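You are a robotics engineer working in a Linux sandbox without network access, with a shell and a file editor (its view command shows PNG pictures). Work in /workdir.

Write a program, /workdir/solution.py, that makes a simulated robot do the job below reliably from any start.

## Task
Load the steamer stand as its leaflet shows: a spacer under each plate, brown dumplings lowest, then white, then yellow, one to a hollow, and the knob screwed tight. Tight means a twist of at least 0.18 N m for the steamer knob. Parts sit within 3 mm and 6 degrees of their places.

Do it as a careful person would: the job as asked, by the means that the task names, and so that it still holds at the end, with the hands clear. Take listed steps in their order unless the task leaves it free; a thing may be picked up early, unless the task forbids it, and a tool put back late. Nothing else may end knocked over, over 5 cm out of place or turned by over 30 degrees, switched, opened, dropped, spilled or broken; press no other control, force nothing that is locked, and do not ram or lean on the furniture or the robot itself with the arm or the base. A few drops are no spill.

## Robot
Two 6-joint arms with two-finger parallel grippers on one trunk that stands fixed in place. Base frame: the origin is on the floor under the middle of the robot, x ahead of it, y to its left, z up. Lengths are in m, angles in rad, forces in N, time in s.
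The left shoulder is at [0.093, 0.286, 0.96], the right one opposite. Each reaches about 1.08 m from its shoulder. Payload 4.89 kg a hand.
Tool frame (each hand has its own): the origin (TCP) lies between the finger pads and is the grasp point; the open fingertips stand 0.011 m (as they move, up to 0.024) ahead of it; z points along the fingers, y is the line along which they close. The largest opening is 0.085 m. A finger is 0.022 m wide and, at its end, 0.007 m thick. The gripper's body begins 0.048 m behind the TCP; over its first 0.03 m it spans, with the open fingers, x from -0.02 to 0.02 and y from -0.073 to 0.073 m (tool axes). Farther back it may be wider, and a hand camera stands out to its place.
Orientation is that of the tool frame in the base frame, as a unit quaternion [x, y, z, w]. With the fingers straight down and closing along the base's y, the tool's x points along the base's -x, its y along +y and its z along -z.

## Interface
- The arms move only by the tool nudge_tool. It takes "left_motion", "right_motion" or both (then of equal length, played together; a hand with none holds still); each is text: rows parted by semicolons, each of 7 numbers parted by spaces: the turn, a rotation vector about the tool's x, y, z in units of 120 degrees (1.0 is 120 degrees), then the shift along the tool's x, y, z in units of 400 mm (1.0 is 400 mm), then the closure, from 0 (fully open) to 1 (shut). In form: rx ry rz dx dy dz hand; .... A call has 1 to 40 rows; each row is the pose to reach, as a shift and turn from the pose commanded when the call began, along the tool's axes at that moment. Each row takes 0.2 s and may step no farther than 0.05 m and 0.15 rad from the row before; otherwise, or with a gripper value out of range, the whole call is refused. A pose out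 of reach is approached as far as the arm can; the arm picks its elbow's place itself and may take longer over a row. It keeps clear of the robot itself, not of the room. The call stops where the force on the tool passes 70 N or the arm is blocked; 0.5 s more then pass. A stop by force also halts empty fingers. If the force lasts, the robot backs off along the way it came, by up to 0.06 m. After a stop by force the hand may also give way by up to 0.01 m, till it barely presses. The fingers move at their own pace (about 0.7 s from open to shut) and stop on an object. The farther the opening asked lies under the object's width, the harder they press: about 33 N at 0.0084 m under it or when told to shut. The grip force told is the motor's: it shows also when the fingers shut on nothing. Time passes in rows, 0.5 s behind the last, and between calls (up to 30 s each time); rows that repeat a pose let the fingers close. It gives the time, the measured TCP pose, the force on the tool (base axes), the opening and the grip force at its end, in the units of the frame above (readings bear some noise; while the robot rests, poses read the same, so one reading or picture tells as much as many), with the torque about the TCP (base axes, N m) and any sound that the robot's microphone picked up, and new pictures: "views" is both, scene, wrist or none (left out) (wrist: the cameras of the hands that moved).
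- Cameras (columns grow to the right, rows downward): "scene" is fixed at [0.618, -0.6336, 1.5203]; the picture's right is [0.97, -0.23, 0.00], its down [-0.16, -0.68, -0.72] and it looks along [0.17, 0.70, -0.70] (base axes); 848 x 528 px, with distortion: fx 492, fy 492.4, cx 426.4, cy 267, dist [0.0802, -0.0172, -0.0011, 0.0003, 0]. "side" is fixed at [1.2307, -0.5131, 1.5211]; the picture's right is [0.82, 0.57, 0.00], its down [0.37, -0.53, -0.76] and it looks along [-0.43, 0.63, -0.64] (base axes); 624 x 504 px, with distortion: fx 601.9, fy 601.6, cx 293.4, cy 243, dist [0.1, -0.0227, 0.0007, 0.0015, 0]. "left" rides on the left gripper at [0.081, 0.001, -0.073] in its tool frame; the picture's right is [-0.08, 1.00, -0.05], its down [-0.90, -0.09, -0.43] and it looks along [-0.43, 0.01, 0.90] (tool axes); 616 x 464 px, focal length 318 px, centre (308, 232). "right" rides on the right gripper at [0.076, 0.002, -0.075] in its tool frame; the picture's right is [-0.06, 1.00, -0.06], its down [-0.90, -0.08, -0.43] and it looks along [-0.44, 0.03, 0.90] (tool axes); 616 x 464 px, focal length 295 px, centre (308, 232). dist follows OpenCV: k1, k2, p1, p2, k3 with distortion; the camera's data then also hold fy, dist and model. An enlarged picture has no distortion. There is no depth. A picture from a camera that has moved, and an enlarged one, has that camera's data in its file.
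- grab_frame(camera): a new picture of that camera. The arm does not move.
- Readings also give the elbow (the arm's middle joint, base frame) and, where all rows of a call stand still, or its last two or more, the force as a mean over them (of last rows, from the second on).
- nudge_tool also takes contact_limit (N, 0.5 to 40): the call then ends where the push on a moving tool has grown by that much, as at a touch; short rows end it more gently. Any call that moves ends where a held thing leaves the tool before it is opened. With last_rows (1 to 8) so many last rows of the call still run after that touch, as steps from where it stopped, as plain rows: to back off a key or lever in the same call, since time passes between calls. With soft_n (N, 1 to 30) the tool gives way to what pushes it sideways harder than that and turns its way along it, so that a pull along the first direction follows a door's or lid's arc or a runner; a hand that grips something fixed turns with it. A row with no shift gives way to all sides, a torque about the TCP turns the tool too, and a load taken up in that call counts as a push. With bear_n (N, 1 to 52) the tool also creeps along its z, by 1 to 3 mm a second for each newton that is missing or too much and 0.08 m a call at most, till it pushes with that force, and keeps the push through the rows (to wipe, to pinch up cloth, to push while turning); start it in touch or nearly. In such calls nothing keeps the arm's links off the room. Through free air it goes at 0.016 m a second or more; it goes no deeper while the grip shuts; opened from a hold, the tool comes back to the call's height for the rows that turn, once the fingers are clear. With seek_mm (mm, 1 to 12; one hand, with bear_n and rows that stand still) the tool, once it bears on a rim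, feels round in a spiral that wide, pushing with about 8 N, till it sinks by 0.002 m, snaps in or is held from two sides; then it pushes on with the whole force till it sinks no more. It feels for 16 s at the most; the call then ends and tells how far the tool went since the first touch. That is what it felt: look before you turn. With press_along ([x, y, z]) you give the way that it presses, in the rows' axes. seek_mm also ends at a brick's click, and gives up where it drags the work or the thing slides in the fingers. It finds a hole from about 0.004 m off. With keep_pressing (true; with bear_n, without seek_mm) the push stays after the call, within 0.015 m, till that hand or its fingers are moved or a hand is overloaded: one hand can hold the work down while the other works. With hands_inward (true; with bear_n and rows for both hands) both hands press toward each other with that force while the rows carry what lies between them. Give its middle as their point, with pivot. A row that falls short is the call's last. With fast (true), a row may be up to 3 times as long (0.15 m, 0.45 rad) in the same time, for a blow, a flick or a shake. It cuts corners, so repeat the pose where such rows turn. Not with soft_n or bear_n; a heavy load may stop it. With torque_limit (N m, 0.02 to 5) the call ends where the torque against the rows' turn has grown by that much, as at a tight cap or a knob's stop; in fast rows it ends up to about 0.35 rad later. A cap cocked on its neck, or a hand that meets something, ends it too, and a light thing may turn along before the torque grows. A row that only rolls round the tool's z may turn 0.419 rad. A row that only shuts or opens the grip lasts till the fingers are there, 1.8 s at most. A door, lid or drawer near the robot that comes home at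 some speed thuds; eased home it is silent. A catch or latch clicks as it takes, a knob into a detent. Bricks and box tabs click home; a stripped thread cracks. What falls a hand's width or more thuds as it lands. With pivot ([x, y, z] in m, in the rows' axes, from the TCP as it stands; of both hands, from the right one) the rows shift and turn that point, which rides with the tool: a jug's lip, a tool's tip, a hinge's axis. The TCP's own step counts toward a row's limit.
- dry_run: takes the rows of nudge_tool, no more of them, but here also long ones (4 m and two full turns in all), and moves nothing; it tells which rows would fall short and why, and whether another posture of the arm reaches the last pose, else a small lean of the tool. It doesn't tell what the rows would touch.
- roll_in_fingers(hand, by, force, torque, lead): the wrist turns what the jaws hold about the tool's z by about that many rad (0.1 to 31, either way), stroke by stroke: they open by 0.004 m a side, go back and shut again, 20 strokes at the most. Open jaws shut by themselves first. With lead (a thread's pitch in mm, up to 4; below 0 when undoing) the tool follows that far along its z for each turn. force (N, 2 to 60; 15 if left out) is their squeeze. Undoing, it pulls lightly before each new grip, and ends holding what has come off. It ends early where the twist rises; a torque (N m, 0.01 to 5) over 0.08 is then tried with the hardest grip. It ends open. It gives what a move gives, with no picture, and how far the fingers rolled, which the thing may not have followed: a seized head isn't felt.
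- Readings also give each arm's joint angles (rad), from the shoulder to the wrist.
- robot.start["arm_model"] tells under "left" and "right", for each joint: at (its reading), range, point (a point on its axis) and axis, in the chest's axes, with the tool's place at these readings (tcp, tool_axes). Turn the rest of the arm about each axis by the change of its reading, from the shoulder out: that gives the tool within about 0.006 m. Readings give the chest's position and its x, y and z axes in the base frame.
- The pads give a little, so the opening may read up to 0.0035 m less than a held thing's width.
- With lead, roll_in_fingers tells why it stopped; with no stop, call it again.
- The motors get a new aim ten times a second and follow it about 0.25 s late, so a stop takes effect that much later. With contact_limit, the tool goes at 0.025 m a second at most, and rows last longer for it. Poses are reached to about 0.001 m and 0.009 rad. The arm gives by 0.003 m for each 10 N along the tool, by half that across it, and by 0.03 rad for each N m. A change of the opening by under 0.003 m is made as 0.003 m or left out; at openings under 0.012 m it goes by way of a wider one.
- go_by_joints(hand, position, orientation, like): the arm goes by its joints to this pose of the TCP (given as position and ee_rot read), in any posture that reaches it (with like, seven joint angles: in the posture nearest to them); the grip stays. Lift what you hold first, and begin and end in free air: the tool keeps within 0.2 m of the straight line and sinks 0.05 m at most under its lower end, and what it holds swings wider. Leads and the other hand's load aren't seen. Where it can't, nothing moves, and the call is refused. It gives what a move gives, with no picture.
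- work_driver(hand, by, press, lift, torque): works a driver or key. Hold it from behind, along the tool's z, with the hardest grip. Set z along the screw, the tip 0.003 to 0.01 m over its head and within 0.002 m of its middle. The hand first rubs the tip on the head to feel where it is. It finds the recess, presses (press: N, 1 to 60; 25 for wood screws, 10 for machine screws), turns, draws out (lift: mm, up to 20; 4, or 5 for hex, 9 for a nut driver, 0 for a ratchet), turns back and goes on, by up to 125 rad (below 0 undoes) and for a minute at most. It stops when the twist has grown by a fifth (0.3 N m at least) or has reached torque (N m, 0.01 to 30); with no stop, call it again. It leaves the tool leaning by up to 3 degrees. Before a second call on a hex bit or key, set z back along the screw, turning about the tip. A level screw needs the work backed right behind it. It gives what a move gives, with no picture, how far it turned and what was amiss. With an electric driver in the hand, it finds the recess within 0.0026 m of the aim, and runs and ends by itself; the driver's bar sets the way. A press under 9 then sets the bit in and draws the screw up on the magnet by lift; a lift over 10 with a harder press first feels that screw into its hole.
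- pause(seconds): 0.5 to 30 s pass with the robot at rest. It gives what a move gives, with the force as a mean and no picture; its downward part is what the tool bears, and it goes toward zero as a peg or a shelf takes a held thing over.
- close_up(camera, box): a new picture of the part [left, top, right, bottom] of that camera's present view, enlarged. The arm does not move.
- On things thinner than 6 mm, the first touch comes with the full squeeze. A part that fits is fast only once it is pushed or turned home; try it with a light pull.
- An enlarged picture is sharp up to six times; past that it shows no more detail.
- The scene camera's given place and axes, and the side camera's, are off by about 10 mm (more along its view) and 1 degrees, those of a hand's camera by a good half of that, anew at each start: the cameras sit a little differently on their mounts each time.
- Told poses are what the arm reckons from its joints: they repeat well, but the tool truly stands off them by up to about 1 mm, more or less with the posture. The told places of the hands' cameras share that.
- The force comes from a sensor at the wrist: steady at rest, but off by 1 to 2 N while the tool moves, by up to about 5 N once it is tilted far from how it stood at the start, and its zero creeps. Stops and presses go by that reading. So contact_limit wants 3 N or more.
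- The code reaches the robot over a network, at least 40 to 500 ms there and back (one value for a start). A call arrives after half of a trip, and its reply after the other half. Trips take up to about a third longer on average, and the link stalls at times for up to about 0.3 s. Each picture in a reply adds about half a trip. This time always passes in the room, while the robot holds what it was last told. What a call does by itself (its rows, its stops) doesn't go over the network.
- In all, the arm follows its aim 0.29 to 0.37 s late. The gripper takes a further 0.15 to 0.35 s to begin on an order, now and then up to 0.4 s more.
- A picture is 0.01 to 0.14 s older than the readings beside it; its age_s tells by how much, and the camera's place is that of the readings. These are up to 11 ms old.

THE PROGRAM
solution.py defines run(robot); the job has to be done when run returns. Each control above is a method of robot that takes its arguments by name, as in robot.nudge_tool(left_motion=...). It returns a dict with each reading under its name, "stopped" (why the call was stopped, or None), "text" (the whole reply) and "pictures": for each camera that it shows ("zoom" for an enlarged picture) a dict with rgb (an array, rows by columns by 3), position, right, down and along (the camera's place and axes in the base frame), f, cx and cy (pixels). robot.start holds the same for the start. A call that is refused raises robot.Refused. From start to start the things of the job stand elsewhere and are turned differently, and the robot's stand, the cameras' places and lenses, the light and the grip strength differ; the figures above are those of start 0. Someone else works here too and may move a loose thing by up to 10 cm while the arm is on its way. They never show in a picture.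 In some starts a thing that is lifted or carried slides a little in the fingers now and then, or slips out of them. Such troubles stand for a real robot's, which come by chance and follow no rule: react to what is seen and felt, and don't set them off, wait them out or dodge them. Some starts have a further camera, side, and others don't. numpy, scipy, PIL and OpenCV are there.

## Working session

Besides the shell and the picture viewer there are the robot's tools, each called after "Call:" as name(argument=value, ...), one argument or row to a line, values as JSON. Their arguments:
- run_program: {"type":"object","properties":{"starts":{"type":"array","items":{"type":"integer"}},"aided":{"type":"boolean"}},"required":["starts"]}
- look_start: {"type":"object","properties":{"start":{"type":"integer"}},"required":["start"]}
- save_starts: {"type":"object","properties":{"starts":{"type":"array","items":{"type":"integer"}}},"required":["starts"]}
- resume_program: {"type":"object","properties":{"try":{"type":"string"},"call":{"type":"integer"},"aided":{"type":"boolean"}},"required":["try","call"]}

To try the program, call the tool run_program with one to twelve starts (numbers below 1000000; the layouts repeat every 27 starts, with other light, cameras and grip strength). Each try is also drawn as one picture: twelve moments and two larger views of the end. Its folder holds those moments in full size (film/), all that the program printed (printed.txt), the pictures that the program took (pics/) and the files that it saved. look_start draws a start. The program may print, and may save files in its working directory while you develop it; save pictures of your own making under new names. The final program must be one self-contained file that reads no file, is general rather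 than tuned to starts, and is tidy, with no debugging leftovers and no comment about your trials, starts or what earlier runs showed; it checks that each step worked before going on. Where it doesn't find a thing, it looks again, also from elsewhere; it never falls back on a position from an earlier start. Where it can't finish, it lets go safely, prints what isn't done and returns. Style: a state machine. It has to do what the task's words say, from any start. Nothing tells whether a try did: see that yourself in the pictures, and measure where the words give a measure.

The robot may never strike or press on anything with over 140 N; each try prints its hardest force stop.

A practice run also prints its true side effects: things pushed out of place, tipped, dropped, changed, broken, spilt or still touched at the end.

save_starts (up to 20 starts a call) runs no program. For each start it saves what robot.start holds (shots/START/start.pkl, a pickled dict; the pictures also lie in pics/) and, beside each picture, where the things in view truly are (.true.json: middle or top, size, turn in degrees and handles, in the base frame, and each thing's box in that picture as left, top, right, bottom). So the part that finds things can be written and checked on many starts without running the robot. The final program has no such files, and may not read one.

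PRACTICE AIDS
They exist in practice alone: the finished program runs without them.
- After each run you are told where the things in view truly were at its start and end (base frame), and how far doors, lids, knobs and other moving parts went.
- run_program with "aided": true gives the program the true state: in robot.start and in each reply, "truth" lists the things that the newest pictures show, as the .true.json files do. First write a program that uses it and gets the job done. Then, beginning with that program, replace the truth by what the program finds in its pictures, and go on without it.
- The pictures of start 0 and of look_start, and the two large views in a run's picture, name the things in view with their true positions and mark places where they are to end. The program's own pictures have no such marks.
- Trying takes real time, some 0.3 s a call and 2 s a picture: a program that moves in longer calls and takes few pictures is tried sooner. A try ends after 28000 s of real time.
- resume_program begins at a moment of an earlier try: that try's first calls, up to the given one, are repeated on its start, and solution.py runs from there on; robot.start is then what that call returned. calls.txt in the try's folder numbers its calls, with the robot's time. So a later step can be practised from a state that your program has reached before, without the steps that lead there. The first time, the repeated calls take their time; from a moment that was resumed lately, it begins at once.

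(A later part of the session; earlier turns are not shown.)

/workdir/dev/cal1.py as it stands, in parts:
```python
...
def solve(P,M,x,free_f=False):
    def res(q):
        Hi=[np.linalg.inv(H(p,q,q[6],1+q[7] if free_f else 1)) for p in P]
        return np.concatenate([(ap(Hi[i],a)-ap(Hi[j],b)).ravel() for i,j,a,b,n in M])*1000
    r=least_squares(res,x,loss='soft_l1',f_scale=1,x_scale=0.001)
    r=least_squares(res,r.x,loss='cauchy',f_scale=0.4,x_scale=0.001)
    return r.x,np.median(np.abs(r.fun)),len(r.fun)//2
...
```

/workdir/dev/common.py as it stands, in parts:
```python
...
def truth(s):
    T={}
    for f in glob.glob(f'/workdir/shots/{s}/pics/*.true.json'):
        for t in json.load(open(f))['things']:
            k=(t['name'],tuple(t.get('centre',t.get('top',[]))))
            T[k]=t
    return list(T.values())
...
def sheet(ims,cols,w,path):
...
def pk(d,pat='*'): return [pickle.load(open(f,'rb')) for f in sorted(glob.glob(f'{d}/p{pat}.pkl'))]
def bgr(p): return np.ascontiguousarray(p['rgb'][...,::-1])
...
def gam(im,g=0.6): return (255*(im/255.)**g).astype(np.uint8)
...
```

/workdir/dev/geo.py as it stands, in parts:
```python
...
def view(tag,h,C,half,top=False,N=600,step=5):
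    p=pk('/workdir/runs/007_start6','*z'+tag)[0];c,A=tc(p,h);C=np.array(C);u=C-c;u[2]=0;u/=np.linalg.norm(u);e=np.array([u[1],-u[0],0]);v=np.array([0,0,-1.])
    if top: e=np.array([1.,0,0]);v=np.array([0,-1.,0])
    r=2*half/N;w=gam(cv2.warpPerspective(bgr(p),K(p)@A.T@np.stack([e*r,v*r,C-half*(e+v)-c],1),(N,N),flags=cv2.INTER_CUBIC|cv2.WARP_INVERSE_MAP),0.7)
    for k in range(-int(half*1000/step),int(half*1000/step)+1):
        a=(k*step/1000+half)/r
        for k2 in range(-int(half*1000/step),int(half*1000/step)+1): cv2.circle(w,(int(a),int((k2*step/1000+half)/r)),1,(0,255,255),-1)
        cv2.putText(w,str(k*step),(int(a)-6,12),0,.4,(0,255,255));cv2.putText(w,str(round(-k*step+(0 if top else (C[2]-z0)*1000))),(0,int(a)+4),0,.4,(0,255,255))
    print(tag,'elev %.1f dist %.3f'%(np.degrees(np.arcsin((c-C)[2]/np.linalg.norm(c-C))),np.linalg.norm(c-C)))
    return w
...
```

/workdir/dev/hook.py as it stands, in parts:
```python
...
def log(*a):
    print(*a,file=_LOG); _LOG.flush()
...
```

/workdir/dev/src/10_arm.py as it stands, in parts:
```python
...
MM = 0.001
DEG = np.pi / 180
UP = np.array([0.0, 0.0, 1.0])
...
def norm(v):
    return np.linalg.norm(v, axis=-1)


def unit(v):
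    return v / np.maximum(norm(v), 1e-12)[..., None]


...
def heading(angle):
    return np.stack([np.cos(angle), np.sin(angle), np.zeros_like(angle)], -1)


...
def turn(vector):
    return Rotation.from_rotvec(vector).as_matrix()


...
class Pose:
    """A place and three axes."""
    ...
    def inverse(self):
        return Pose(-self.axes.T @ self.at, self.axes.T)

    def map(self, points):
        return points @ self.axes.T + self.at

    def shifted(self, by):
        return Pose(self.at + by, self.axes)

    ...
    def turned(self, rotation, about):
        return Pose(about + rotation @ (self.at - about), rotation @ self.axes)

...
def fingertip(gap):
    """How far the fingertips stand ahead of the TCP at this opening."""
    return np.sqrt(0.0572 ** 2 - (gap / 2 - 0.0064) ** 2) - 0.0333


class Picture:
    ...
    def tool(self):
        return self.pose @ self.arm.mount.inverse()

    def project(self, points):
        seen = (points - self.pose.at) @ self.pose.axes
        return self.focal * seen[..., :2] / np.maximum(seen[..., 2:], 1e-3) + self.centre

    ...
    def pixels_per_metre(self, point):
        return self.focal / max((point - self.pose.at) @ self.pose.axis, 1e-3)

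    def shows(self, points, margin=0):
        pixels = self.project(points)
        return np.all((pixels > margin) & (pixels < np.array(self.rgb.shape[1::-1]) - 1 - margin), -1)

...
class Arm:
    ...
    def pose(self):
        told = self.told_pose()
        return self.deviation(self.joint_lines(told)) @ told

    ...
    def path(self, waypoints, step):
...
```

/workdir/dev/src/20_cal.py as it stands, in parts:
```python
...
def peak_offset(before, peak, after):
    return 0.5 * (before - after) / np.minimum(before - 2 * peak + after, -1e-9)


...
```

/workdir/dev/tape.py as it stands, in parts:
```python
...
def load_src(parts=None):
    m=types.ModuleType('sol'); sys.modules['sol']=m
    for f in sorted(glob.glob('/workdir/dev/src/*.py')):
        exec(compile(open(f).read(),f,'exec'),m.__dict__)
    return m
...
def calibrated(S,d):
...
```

View /workdir/pics/a.png

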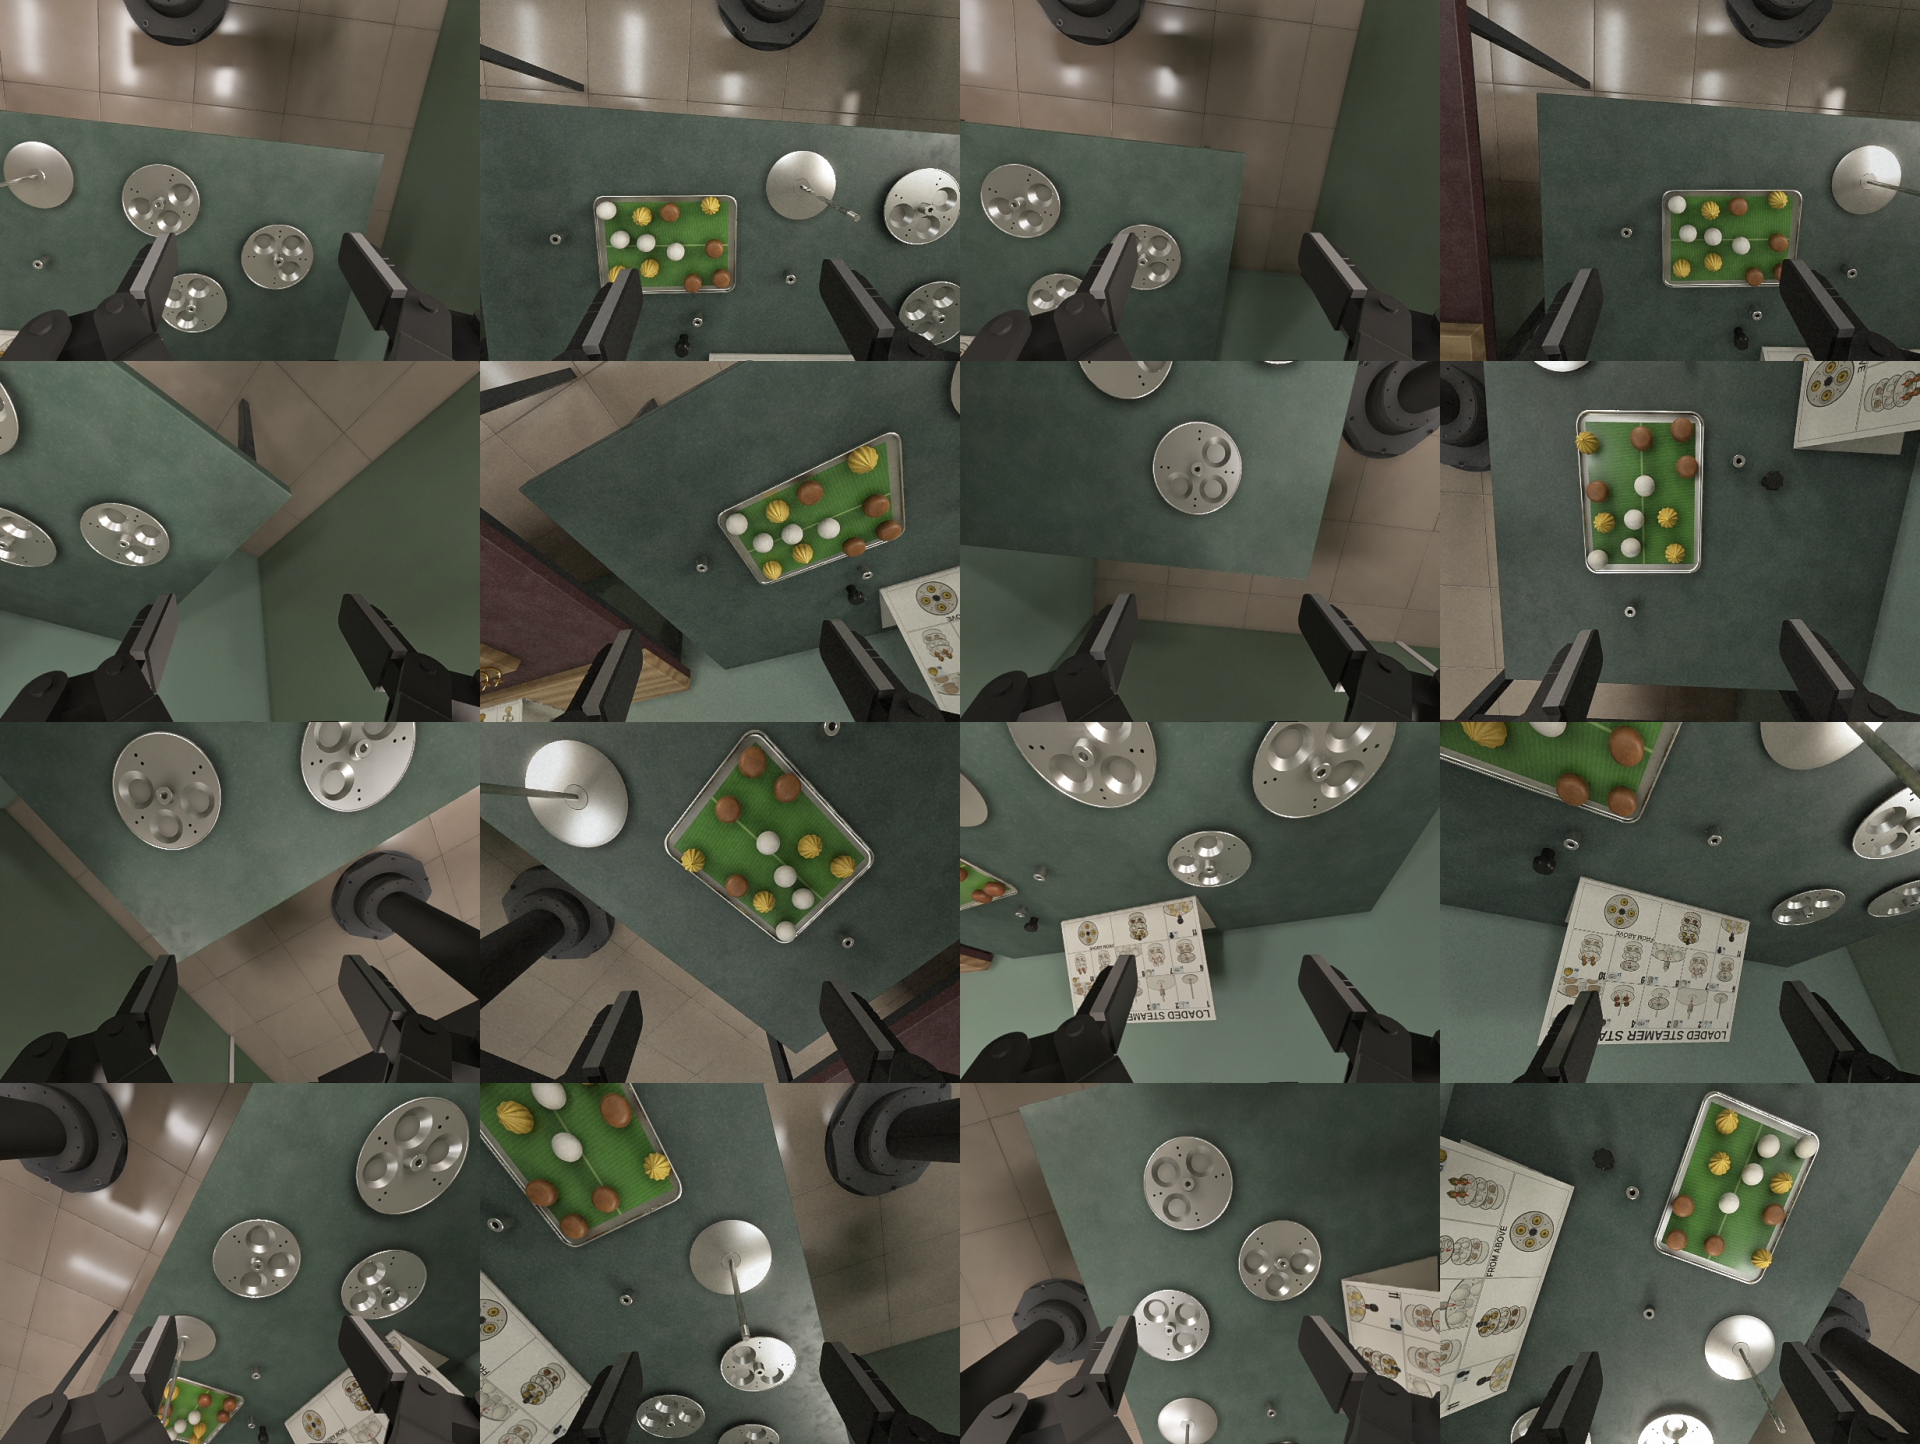

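```bash
cd /workdir/dev; python - <<'E'
from common import *
for s in range(0,27,2):
    T=truth(s); g=lambda n:[t for t in T if t['name'].startswith(n)][0]['size']
    k=g('steamer stand')[2]/0.1907
    print(s,round(k,3),*[np.round(np.array(g(n))[[0,2]]/k*1000,1) for n in('steamer plate','spacer','jagg','rice','saff')])
E
ls /workdir/runs/006_start6 | head -50 | tr '\n' ' '; ls /workdir/runs/007_start6 | tr '\n' ' '
python - <<'E'
import sys; sys.path.insert(0,'/workdir/dev')
from common import *
P=pk('/workdir/runs/005_start6')+pk('/workdir/runs/007_start6')
print(len(P),P[0].keys())
ims=[]
for i,p in enumerate(P):
    im=bgr(p).copy(); cv2.putText(im,str(i),(5,50),0,2,(0,255,255),3); ims.append(im)
sheet(ims,8,240,'/workdir/pics/a.png')
E
```

```text
0 1.049 [156.4  30.5] [20.  23.8] [36.2 21.9] [33.4 31.5] [36.2 36.2]
2 0.991 [156.4  30.3] [20.2 24.2] [36.3 22.2] [34.3 31.3] [36.3 36.3]
4 0.923 [156.   30.3] [20.6 23.8] [35.8 21.7] [33.6 31.4] [35.8 35.8]
6 1.033 [155.9  30. ] [20.3 24.2] [35.8 22.3] [33.9 31. ] [35.8 35.8]
8 1.023 [156.5  30.3] [20.5 24.4] [36.2 22.5] [34.2 31.3] [36.2 36.2]
10 1.028 [155.7  30.2] [20.4 24.3] [36.  22.4] [34.1 31.1] [36. 36.]
12 0.933 [155.3  30. ] [20.4 24.6] [36.4 22.5] [33.2 31.1] [35.4 36.4]
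14 0.939 [156.6  29.8] [20.2 24.5] [36.2 22.4] [34.1 32. ] [36.2 36.2]
16 0.933 [155.3  30. ] [20.4 24.6] [36.4 22.5] [33.2 31.1] [35.4 36.4]
18 0.933 [155.3  30. ] [20.4 23.6] [36.4 22.5] [33.2 31.1] [35.4 36.4]
20 0.965 [155.5  30.1] [19.7 23.8] [36.3 21.8] [34.2 31.1] [36.3 36.3]
22 0.918 [155.8  30.5] [19.6 24. ] [36.  21.8] [33.8 31.6] [36. 36.]
24 0.986 [156.2  30.4] [20.3 24.3] [36.5 22.3] [33.5 31.4] [35.5 36.5]
26 0.97 [155.7  29.9] [19.6 23.7] [36.1 21.6] [34.  30.9] [36.1 36.1]
calls.txt film film.png log.txt p000_leftopen.pkl p001_leftzopenL.pkl p002_leftzopenR.pkl p003_leftzmid.pkl p004_leftzsmall.pkl p005_rightopen.pkl p006_rightzopenL.pkl p007_rightzopenR.pkl p008_rightzmid.pkl p009_rightzsmall.pkl p010_leftsurvey.pkl p011_leftsurvey.pkl p012_leftsurvey.pkl p013_leftba.pkl p014_leftba.pkl p015_leftba.pkl p016_leftba.pkl p017_leftba.pkl p018_leftba.pkl p019_leftba.pkl p020_rightsurvey.pkl p021_rightsurvey.pkl p022_rightsurvey.pkl p023_rightba.pkl p024_rightba.pkl p025_rightba.pkl p026_rightba.pkl p027_rightba.pkl p028_rightba.pkl p029_rightba.pkl pics printed.txt solution.py calls.txt film film.png log.txt p000_rightzspacer.pkl p001_rightzknob.pkl p002_rightzbase.pkl p003_rightztip.pkl p004_rightzjagg.pkl p005_rightzrice.pkl p006_rightzsaff.pkl p007_leftzplate.pkl p008_leftzhub.pkl p009_leftzplatetop.pkl p010_leftzknobtop.pkl p011_leftzspacertop.pkl p012_rightzunder.pkl p013_rightzknobunder.pkl pics printed.txt solution.py 26 dict_keys(['position', 'right', 'down', 'along', 'f', 'cx', 'cy', 'age_s', 'rgb', 'poses', 'truth'])
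```

View /workdir/pics/a.png

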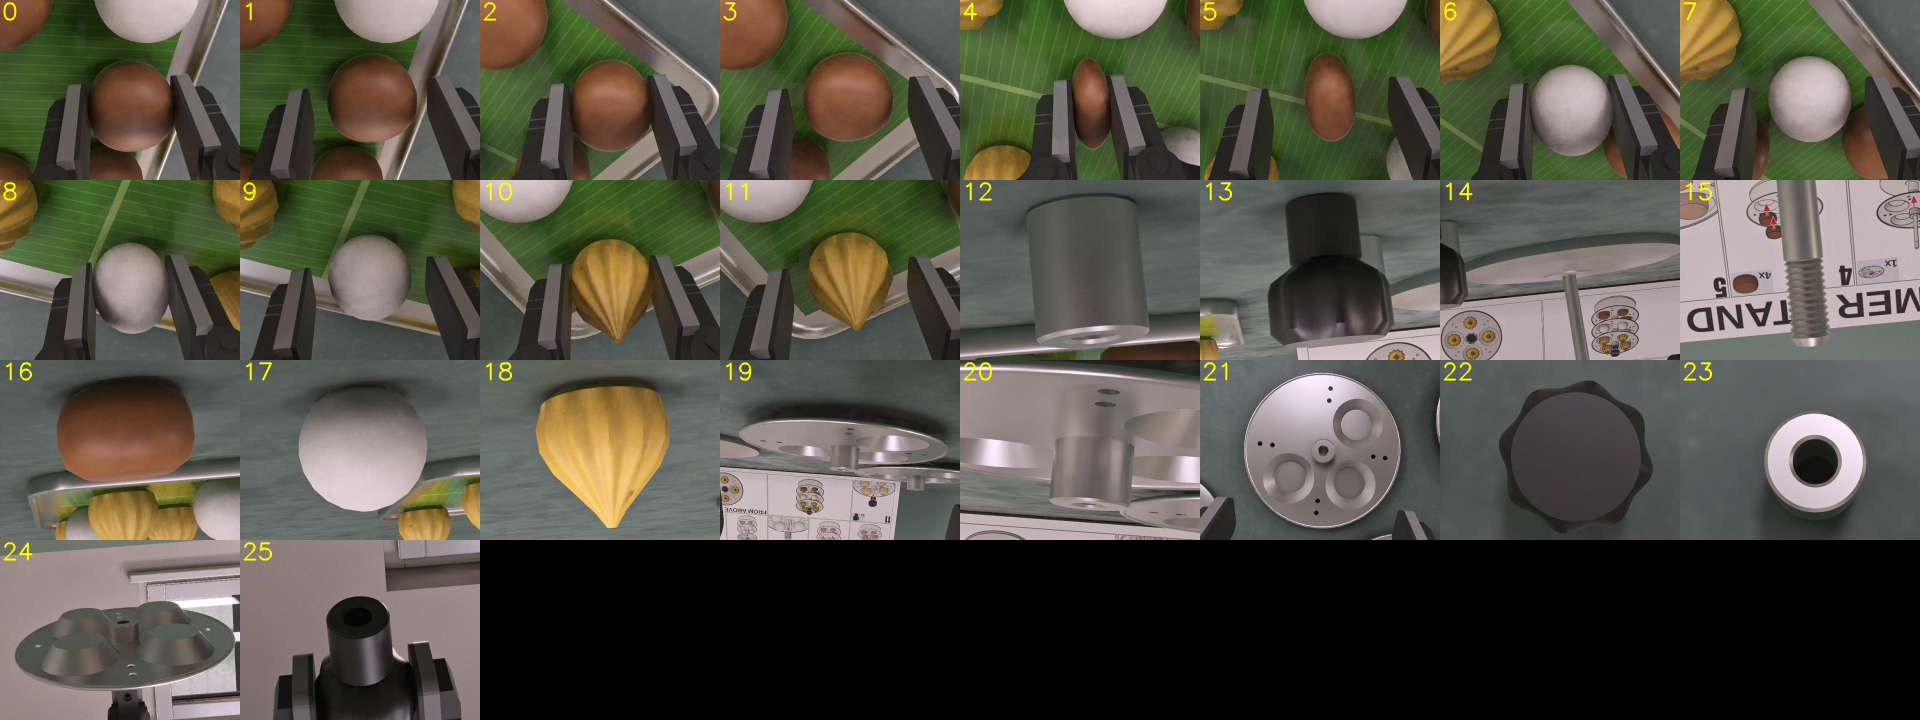

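```bash
cd /workdir/dev; sed -i '/^from scipy.optimize import least_squares/d' src/10_arm.py
cat > src/15_shapes.py <<'E'


# ---------------------------------------------------------------- the things of the job

class Shape:
    """A solid of revolution about z, given in mm at its nominal size.

    pieces: convex profiles of (radius, height); rings: visible circles (x, y, z, radius, facing up or down);
    grip: the heights between which the fingertips may take it, and its width there.
    """
    CELL = 0.25 * MM

    def __init__(self, name, pieces, grip, rings=(), soft=False):
        self.name, self.soft = name, soft
        self.grip_heights, self.grip_width = np.linspace(*grip[:2], 3) * MM, grip[2] * MM
        profiles = [np.array(piece) * MM for piece in pieces]
        self.radius, self.height = np.concatenate(profiles).max(0)
        circle = heading(np.linspace(0, 2 * np.pi, 72, endpoint=False))
        self.pieces = [np.concatenate([r * circle + z * UP for r, z in profile]) for profile in profiles]
        self.rings = [((r * circle + (x, y, z)) * MM, facing) for x, y, z, r, facing in rings]
        section = np.zeros((1200, 600), np.uint8)
        for profile in profiles:
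            corners = np.concatenate([profile, profile[::-1] * (-1, 1)]) / self.CELL + (0, 200)
            cv2.fillPoly(section, [np.round(corners).astype(np.int32)], 1)
        self.section = self.CELL * (ndimage.distance_transform_edt(1 - section)
                                    - ndimage.distance_transform_edt(section) + section)


QUARTERS = heading(np.arange(4) * 90 * DEG)
HOLLOWS = (43.7 * QUARTERS + 3 * UP) * MM
COLLAR_HEIGHT = 12.4 * MM

STAND = Shape("stand", [[(67.5, 0), (67.5, 5.5), (15.5, 12.4)], [(4, 12.4), (4, 189.3), (2.6, 190.7)]],
              grip=(150, 165, 8), rings=[(0, 0, 12.4, 15.5, 1), (0, 0, 5.5, 67.5, 1), (0, 0, 190.7, 2.6, 1)])
SPACER = Shape("spacer", [[(9.3, 0), (10, 0.7), (10, 23.3), (9.3, 24)]], grip=(8, 12, 20),
               rings=[(0, 0, 12 + side * z, r, side) for side in (1, -1) for z, r in ((12, 9.3), (12, 5.1))])
PLATE = Shape("plate", [[(77.2, 10.8), (78, 12), (77.2, 13)], [(11, 12.4), (11, 29.3), (10.3, 30)]],
              grip=(19.5, 21.5, 22),
              rings=[(0, 0, 30, 10.3, 1), (0, 0, 30, 5.1, 1)]
              + [(43.7 * x, 43.7 * y, 12.4, 25.1, 1) for x, y, _ in QUARTERS]
              + [(r * x, r * y, 12.4, 2.3, 1) for r in (50.5, 62.7) for x, y, _ in QUARTERS @ turn(45 * DEG * UP)])
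KNOB = Shape("knob", [[(9.5, 0), (9.5, 16)], [(9.5, 16), (14.5, 20.5), (15.6, 24), (15.6, 34), (13.3, 37)]],
             grip=(17, 23, 31), rings=[(0, 0, 37, 13.3, 1), (0, 0, 0, 4.4, -1)])
BROWN = Shape("brown dumpling", [[(12, 0), (16.7, 3.3), (18, 8), (18, 13.5), (16.7, 18), (12.5, 21), (3, 22)]],
              grip=(6, 8, 36), soft=True)
WHITE = Shape("white dumpling", [[(17 * np.cos(a), 14.5 + 17 * np.sin(a)) for a in np.linspace(-58.5, 85, 14) * DEG]],
              grip=(8, 10, 34), rings=[(0, 0, 0, 8.9, -1)], soft=True)
YELLOW = Shape("yellow dumpling", [[(14, 0), (16.5, 2), (17.8, 8.5), (17.3, 14), (14.3, 20.5), (9, 26.5), (4.5, 31)],
                                   [(4.5, 31), (1.2, 35.8)]], grip=(5, 7, 35.5), soft=True)
DUMPLINGS = BROWN, WHITE, YELLOW


class Thing:
    """A shape at a pose; the pose's origin is the middle of its foot."""

    def __init__(self, shape, pose, scale):
        self.shape, self.pose, self.scale = shape, pose, scale

    @property
    def height(self):
        return self.shape.height * self.scale

    @property
    def radius(self):
        return self.shape.radius * self.scale

    @property
    def extent(self):
        return np.hypot(self.radius, self.height / 2)

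    @property
    def middle(self):
        return self.pose.map(UP * self.height / 2)

    @property
    def top(self):
        return self.pose.map(UP * self.height)

    def at_pose(self, pose):
        return Thing(self.shape, pose, self.scale)

    def distance(self, points):
        """From its surface to each point; negative inside."""
        local = (points - self.pose.at) @ self.pose.axes / (self.scale * Shape.CELL)
        cells = np.stack([local[..., 2] + 200.5, np.hypot(local[..., 0], local[..., 1]) + 0.5], -1)
        inside = np.clip(cells, 0, np.array(self.shape.section.shape) - 1)
        rows, columns = np.moveaxis(inside.astype(int), -1, 0)
        return self.scale * (self.shape.section[rows, columns] + 0.7 * Shape.CELL * norm(cells - inside))

    def hides(self, points, eye):
        rays, hidden = unit(eye - points), np.zeros(len(points), bool)
        nearest = np.sum((self.middle - points) * rays, 1)
        chord = np.sqrt(np.maximum(self.extent ** 2 - norm(self.middle - points) ** 2 + nearest ** 2, 0))
        levels = (np.array([[0], [self.height]]) - (points - self.pose.at) @ self.pose.axis) / (
            rays @ self.pose.axis + 1e-9)
        enter = np.maximum(np.maximum(nearest - chord, levels.min(0)), MM)
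        leave = np.minimum(nearest + chord, levels.max(0))
        through = leave > enter
        if through.any():
            samples = points[through] + np.linspace(enter[through], leave[through], 32)[..., None] * rays[through]
            hidden[through] = self.distance(samples).min(0) < -0.4 * MM
        return hidden

    def outline(self, picture):
        """Points on the edges that face the camera, and the edges' normals in the picture."""
        eye = self.pose.inverse().map(picture.pose.at) / self.scale
        rings = [ring for ring, facing in self.shape.rings if facing * unit(eye - ring.mean(0))[2] > 0.08]
        points, normals = [], []
        for corners in self.shape.pieces + rings:
            corners = self.pose.map(corners * self.scale)
            pixels = picture.project(corners)
            hull = cv2.convexHull(pixels.astype(np.float32), returnPoints=False)[:, 0]
            hull = np.r_[hull, hull[0]]
            sides = np.diff(corners[hull], axis=0)
            run = np.r_[0, np.cumsum(norm(sides))]
            count = int(160 * np.sqrt(run[-1]))
            part, side = np.modf(np.interp((np.arange(count) + 0.5) * run[-1] / count, run, np.arange(len(run))))
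            side = side.astype(int)
            points.append(corners[hull[side]] + part[:, None] * sides[side])
            normals.append(unit(np.diff(pixels[hull], axis=0)[side, ::-1] * (1, -1)))
        return np.concatenate(points), np.concatenate(normals)


def finger_boxes(gap):
    """The fingers' pads, backs and links in the tool frame, each by two opposite corners."""
    tip, inner = fingertip(gap), gap / 2
    boxes = np.array([[(-0.011, inner, tip - 0.0375), (0.011, inner + 0.007, tip)],
                      [(-0.011, inner, tip - 0.0375), (0.011, inner + 0.012, tip - 0.008)],
                      [(-0.02, inner, -0.09), (0.02, 0.06 + 0.15 * gap, tip - 0.06)],
                      [(-0.02, inner, tip - 0.06), (0.02, inner + 0.032, tip - 0.0375)]])
    return np.concatenate([boxes, boxes * (1, -1, 1)])
E
cat > src/30_fit.py <<'E'


# ---------------------------------------------------------------- fitting shapes to pictures

def visible(points, picture, things):
    """Which points the picture shows, unhidden by the things and by the camera's own fingers."""
    seen = picture.shows(points, 4)
    to_tool = picture.tool.inverse()
    eye = to_tool.map(picture.pose.at)
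    cuts = (finger_boxes(picture.gap)[:, :, None] - eye) / (to_tool.map(points) - eye + 1e-12)
    enter, leave = cuts.min(1).max(-1), cuts.max(1).min(-1)
    seen &= ~np.any((enter < leave) & (enter < 0.99) & (leave > 0), 0)
    for thing in things:
        if seen.any():
            seen[seen] = ~thing.hides(points[seen], picture.pose.at)
    return seen


def edge_field(logs):
    """Edges as complex numbers of length up to one, at twice the angle of their normals."""
    smooth = cv2.GaussianBlur(logs, (0, 0), 0.8)
    slope = cv2.Sobel(smooth, -1, 1, 0, scale=1 / 8) + 1j * cv2.Sobel(smooth, -1, 0, 1, scale=1 / 8)
    return (slope ** 2).mean(2) / ((np.abs(slope) ** 2).mean(2) + 0.03 ** 2)


def log_colours(rgb):
    return np.log(rgb.astype(np.float32) + 12)


def freedoms(slide=0.0, rise=0.0, tip=0.0, spin=0.0, grow=0.0, axes=np.eye(3)):
    """How far a fit may move things along and about the axes, as rows of shift, turn and growth."""
    rows = np.diag(np.r_[np.ones(2) * slide, rise, np.ones(2) * tip, spin, grow])
    rows[:, :3], rows[:, 3:6] = rows[:, :3] @ axes.T, rows[:, 3:6] @ axes.T
    return rows[norm(rows) > 0]


class Fit:
    """Moves things, as one body, till their outlines lie on the edges in the pictures.

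    thing is the first of them as fitted, and quality the share of the outlines that was found.
    """

    def __init__(self, things, pictures, rows, others=()):
        self.given, self.rows, self.others = list(things), rows, list(others)
        self.pictures, self.values = pictures, np.zeros(len(rows))
        self.random, self.quality = np.random.default_rng(0), 0.0
        size = max(thing.extent for thing in things)
        sweeps = norm(rows[:, :3]) + size * (norm(rows[:, 3:6]) + rows[:, 6])
        span = sweeps.max()
        blur = min(span / 4, size / 12, 2.5 * MM)
        while True:
            self.search(np.minimum(span / sweeps, 1), blur)
            if blur < 0.6 * MM:
                break
            span, blur = 2 * blur, blur / 2.2
        for reach in (0.9 * MM, 0.45 * MM):
            self.refine(reach)
        self.things = self.moved()
        self.thing = self.things[0]

    def moved(self):
        change, pivot = self.values @ self.rows, self.given[0].middle
        return [Thing(thing.shape, thing.pose.turned(turn(change[3:6]), pivot).shifted(change[:3]),
                      thing.scale * (1 + change[6])) for thing in self.given]

    def outlines(self):
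        """For each picture: the outline's pixels, its normals, and how the pixels follow the values."""
        things = self.moved()
        for picture in self.pictures:
            points, normals = map(np.concatenate, zip(*(thing.outline(picture) for thing in things)))
            seen = visible(points, picture, things + self.others)
            if seen.sum() >= 12:
                points, pixels = points[seen], picture.project(points[seen])
                flow = (self.rows[:, None, :3] + np.cross(self.rows[:, None, 3:6], points - things[0].middle)
                        + self.rows[:, None, 6:] * (points - things[0].pose.at))
                slopes = (picture.project(points + 1e-3 * flow) - pixels) / 1e-3
                yield picture, picture.pixels_per_metre(points.mean(0)), pixels, normals[seen], slopes

    def search(self, spread, blur):
        """A narrowing random search for the values at which the edges agree best with the outlines."""
        views = []
        for picture, density, pixels, normals, slopes in self.outlines():
            shrink = min(1 / (blur * density), 1)
            small = cv2.resize(picture.rgb, None, fx=shrink, fy=shrink, interpolation=cv2.INTER_AREA)
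            field = np.pad(edge_field(log_colours(small)), 1)
            some = slice(None, None, len(pixels) // 150 + 1)
            views.append((field, (pixels[some] + 0.5) * shrink + 1, (normals[some] @ (1, -1j)) ** 2,
                          slopes[:, some] * shrink))
        trials = self.random.uniform(-1, 1, (min(60 * 2 ** len(spread), 1500), len(spread))) * spread
        trials[0] = 0
        for _ in range(5):
            scores = -0.5 * norm(self.values + trials) ** 2
            for field, pixels, normals, slopes in views:
                spots = (pixels + np.tensordot(trials, slopes, 1)).astype(int)
                rows, columns = (np.clip(spots[..., 1 - k], 0, field.shape[k] - 1) for k in (0, 1))
                scores += (field[rows, columns] @ normals).real
            best = trials[np.argsort(-scores)[:12]]
            spread = spread / 2.2
            trials = np.concatenate([best, np.repeat(best, 15, 0)
                                     + self.random.normal(0, 0.4, (180, len(spread))) * spread])
        self.values = self.values + best[0]

    def refine(self, reach):
        """Draws the outlines to the nearest edges, to a fraction of a pixel."""
        parts = []
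        for picture, density, pixels, normals, slopes in self.outlines():
            offsets, strengths = nearest_edges(picture, pixels, normals, max(reach * density, 1.5))
            noise = norm(np.array([0.5, 0.0004 * picture.focal, 0.12 * MM * density]))
            parts.append((np.sum(slopes * normals, 2).T / noise, offsets / noise, strengths))
        if parts:
            slopes, offsets, strengths = map(np.concatenate, zip(*parts))
            step = np.zeros(len(self.values))
            for _ in range(6):
                weighted = slopes.T * 0.3 * strengths / (1 + (offsets - slopes @ step) ** 2 / 2)
                step = np.linalg.solve(weighted @ slopes + np.eye(len(step)), weighted @ offsets - self.values)
            self.values = self.values + step
            self.quality = np.mean(strengths / (1 + (offsets - slopes @ step) ** 4 / 16))


def nearest_edges(picture, pixels, normals, reach):
    """How far along each normal the likeliest edge lies, and how clear it is, from 0 to 1."""
    stride = max(reach / 6, 1)
    steps = np.arange(-np.ceil(reach / stride) - 2, np.ceil(reach / stride) + 3) * stride
    smooth = cv2.GaussianBlur(log_colours(picture.rgb), (0, 0), min(0.6 + reach / 6, 1.5) * stride)
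    spots = (pixels[:, None] + steps[:, None] * normals[:, None]).astype(np.float32)
    slope = np.stack([cv2.remap(cv2.Sobel(smooth, -1, 1 - k, k, scale=stride / 8), spots, None, cv2.INTER_LINEAR)
                      for k in (0, 1)], -1) @ (1, 1j) * (normals @ (1, -1j))[:, None, None]
    across, along = norm(slope.real), norm(slope.imag)
    before, peak, after = across[:, :-2], across[:, 1:-1], across[:, 2:]
    clear = (peak > np.maximum(before, after)) * peak ** 2 / (peak ** 2 + 4 * along[:, 1:-1] ** 2 + 0.02 ** 2)
    best = np.argmax(clear * peak ** 0.25 * np.exp(-0.5 * (steps[1:-1] / reach) ** 2), 1)
    chosen = np.arange(len(pixels)), best
    return (steps[best + 1] + stride * np.clip(peak_offset(before[chosen], peak[chosen], after[chosen]), -1, 1),
            clear[chosen])
E
cat >> tape.py <<'E'
NAMES={'steamer stand':'STAND','spacer tube':'SPACER','steamer plate':'PLATE','jaggery dumpling':'BROWN','rice dumpling':'WHITE','saffron dumpling':'YELLOW','steamer knob':'KNOB'}
def true_things(S,tr,k=None):
    k=k or [t for t in tr if t['name']=='steamer stand'][0]['size'][2]/0.1907
    return [S.Thing(getattr(S,NAMES[t['name']]),S.Pose([*t['centre'][:2],t['foot_top_z'][0]],S.turn(S.UP*t['yaw']*S.DEG)),k) for t in tr if t['name'] in NAMES]
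def overlay(S,p,things,others=(),crop=None,size=300,text=None):
    im=np.ascontiguousarray(p.rgb[...,::-1]); o=np.zeros(2); k=1
    if crop:
        c=p.project(things[0].middle); r=max(things[0].extent*p.pixels_per_metre(things[0].middle)*crop,4); k=size/(2*r); o=c-r
        im=cv2.warpAffine(im,np.array([[k,0,-k*o[0]],[0,k,-k*o[1]]]),(size,size),flags=cv2.INTER_CUBIC)
    im=gam(im,0.8)
    for t in things:
        P,N=t.outline(p); v=S.visible(P,p,list(things)+list(others))
        for u in (p.project(P[v])-o)*k: cv2.circle(im,tuple(int(x) for x in np.round(u*16)),20,(255,255,0),-1,cv2.LINE_AA,4)
    if text: cv2.putText(im,text,(4,24 if not crop else 16),0,0.8 if not crop else 0.5,(0,255,255),2 if not crop else 1)
    return im
E
cat > t2.py <<'E'
from tape import *
import time
S=load_src(); rng=np.random.default_rng(0); ims=[]
for d in sorted(glob.glob('/workdir/runs/008_*'))[:8]:
    body,pics,z,P,T=calibrated(S,d); TT=true_things(S,T[0][3]['truth']); out={}
    t0=time.time()
    for t in TT:
        g=t.at_pose(t.pose.shifted(np.r_[rng.uniform(-4,4,2)*1e-3,z-TT[0].pose.at[2]]))
        ps=sorted([p for p in pics if S.visible(t.middle[None],p,[])[0]],key=lambda p:S.norm(p.pose.at-t.middle))[:5]
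        big=t.shape in(S.PLATE,S.STAND)
        f=S.Fit([g],ps,S.freedoms(0.006,spin=0.2*(t.shape is S.PLATE),grow=0.02*big))
        out.setdefault(t.shape.name[:5],[]).append('%.1f/%.2f'%(S.norm((f.thing.pose.at-t.pose.at)[:2])*1e3,f.quality)+('/%.4f'%(f.thing.scale/t.scale) if big else ''))
        if len(out[t.shape.name[:5]])==1 and len(ims)<21: ims.append(overlay(S,ps[0],[f.thing],crop=1.4))
    print(d[-7:],'%.1fs'%(time.time()-t0),' | '.join(k+' '+' '.join(v) for k,v in out.items()))
sheet(ims,7,270,'/workdir/pics/a.png')
E
python t2.py
```

```text
_start0 7.7s stand 0.6/0.78/1.0025 | space 0.4/0.72 0.4/0.67 0.6/0.64 | plate 0.3/0.74/1.0011 0.1/0.73/1.0016 0.7/0.64/1.0017 | brown 0.3/0.67 0.6/0.63 0.4/0.59 0.7/0.63 | white 0.0/0.93 0.4/0.92 0.8/0.86 0.3/0.85 | yello 0.9/0.50
start15 6.8s stand 0.3/0.71/1.0018 | space 0.3/0.71 0.4/0.64 0.7/0.60 | plate 0.5/0.74/0.9990 0.4/0.74/0.9991 0.7/0.73/1.0005 | brown 0.4/0.75 0.5/0.69 1.1/0.75 0.8/0.79 | white 0.7/0.82 0.5/0.97 0.7/0.93 0.2/0.95 | yello 0.4/0.43
start17 7.3s stand 0.2/0.71/1.0007 | space 0.8/0.79 0.6/0.70 0.4/0.83 | plate 0.2/0.74/0.9992 0.2/0.73/0.9994 0.7/0.69/1.0009 | brown 0.3/0.82 0.5/0.75 0.6/0.85 0.9/0.79 | white 0.4/0.78 0.4/0.93 0.9/0.80 0.7/0.93 | yello 0.2/0.43
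start20 6.8s stand 0.1/0.68/1.0030 | space 0.3/0.60 0.8/0.60 0.4/0.60 | plate 0.6/0.74/0.9987 0.5/0.74/0.9988 0.5/0.68/1.0005 | brown 0.4/0.76 0.3/0.76 0.7/0.73 0.8/0.75 | white 0.6/0.83 0.1/0.87 1.0/0.90 0.7/0.76 | yello 1.0/0.42
start24 6.7s stand 0.2/0.70/1.0016 | space 0.9/0.69 0.5/0.76 0.7/0.67 | plate 0.9/0.73/0.9989 0.4/0.73/1.0000 0.9/0.71/1.0006 | brown 0.6/0.70 0.5/0.70 0.6/0.73 0.3/0.70 | white 0.2/0.92 0.6/0.82 0.6/0.89 0.6/0.94 | yello 0.3/0.51
_start3 6.7s stand 0.3/0.79/1.0015 | space 0.7/0.67 0.9/0.62 0.2/0.64 | plate 0.7/0.70/1.0037 0.3/0.70/1.0027 0.6/0.66/1.0044 | brown 0.6/0.72 0.4/0.74 0.6/0.74 0.5/0.80 | white 0.7/0.78 0.1/0.94 0.3/0.95 0.4/0.95 | yello 1.0/0.40
_start5 6.6s stand 0.3/0.78/1.0067 | space 0.6/0.63 0.7/0.58 1.1/0.63 | plate 0.7/0.72/1.0027 0.5/0.70/1.0038 0.2/0.66/1.0065 | brown 0.8/0.65 0.9/0.75 0.6/0.66 0.6/0.62 | white 0.5/0.88 0.3/0.90 0.3/0.96 0.4/0.85 | yello 1.3/0.56
_start7 6.9s stand 0.6/0.64/1.0098 | space 0.8/0.61 0.9/0.60 0.9/0.60 | plate 0.5/0.68/1.0020 0.6/0.68/1.0027 0.8/0.66/1.0043 | brown 0.8/0.59 0.6/0.54 0.8/0.63 0.9/0.61 | white 0.6/0.81 0.3/0.91 1.0/0.81 0.1/0.79 | yello 1.1/0.49
```

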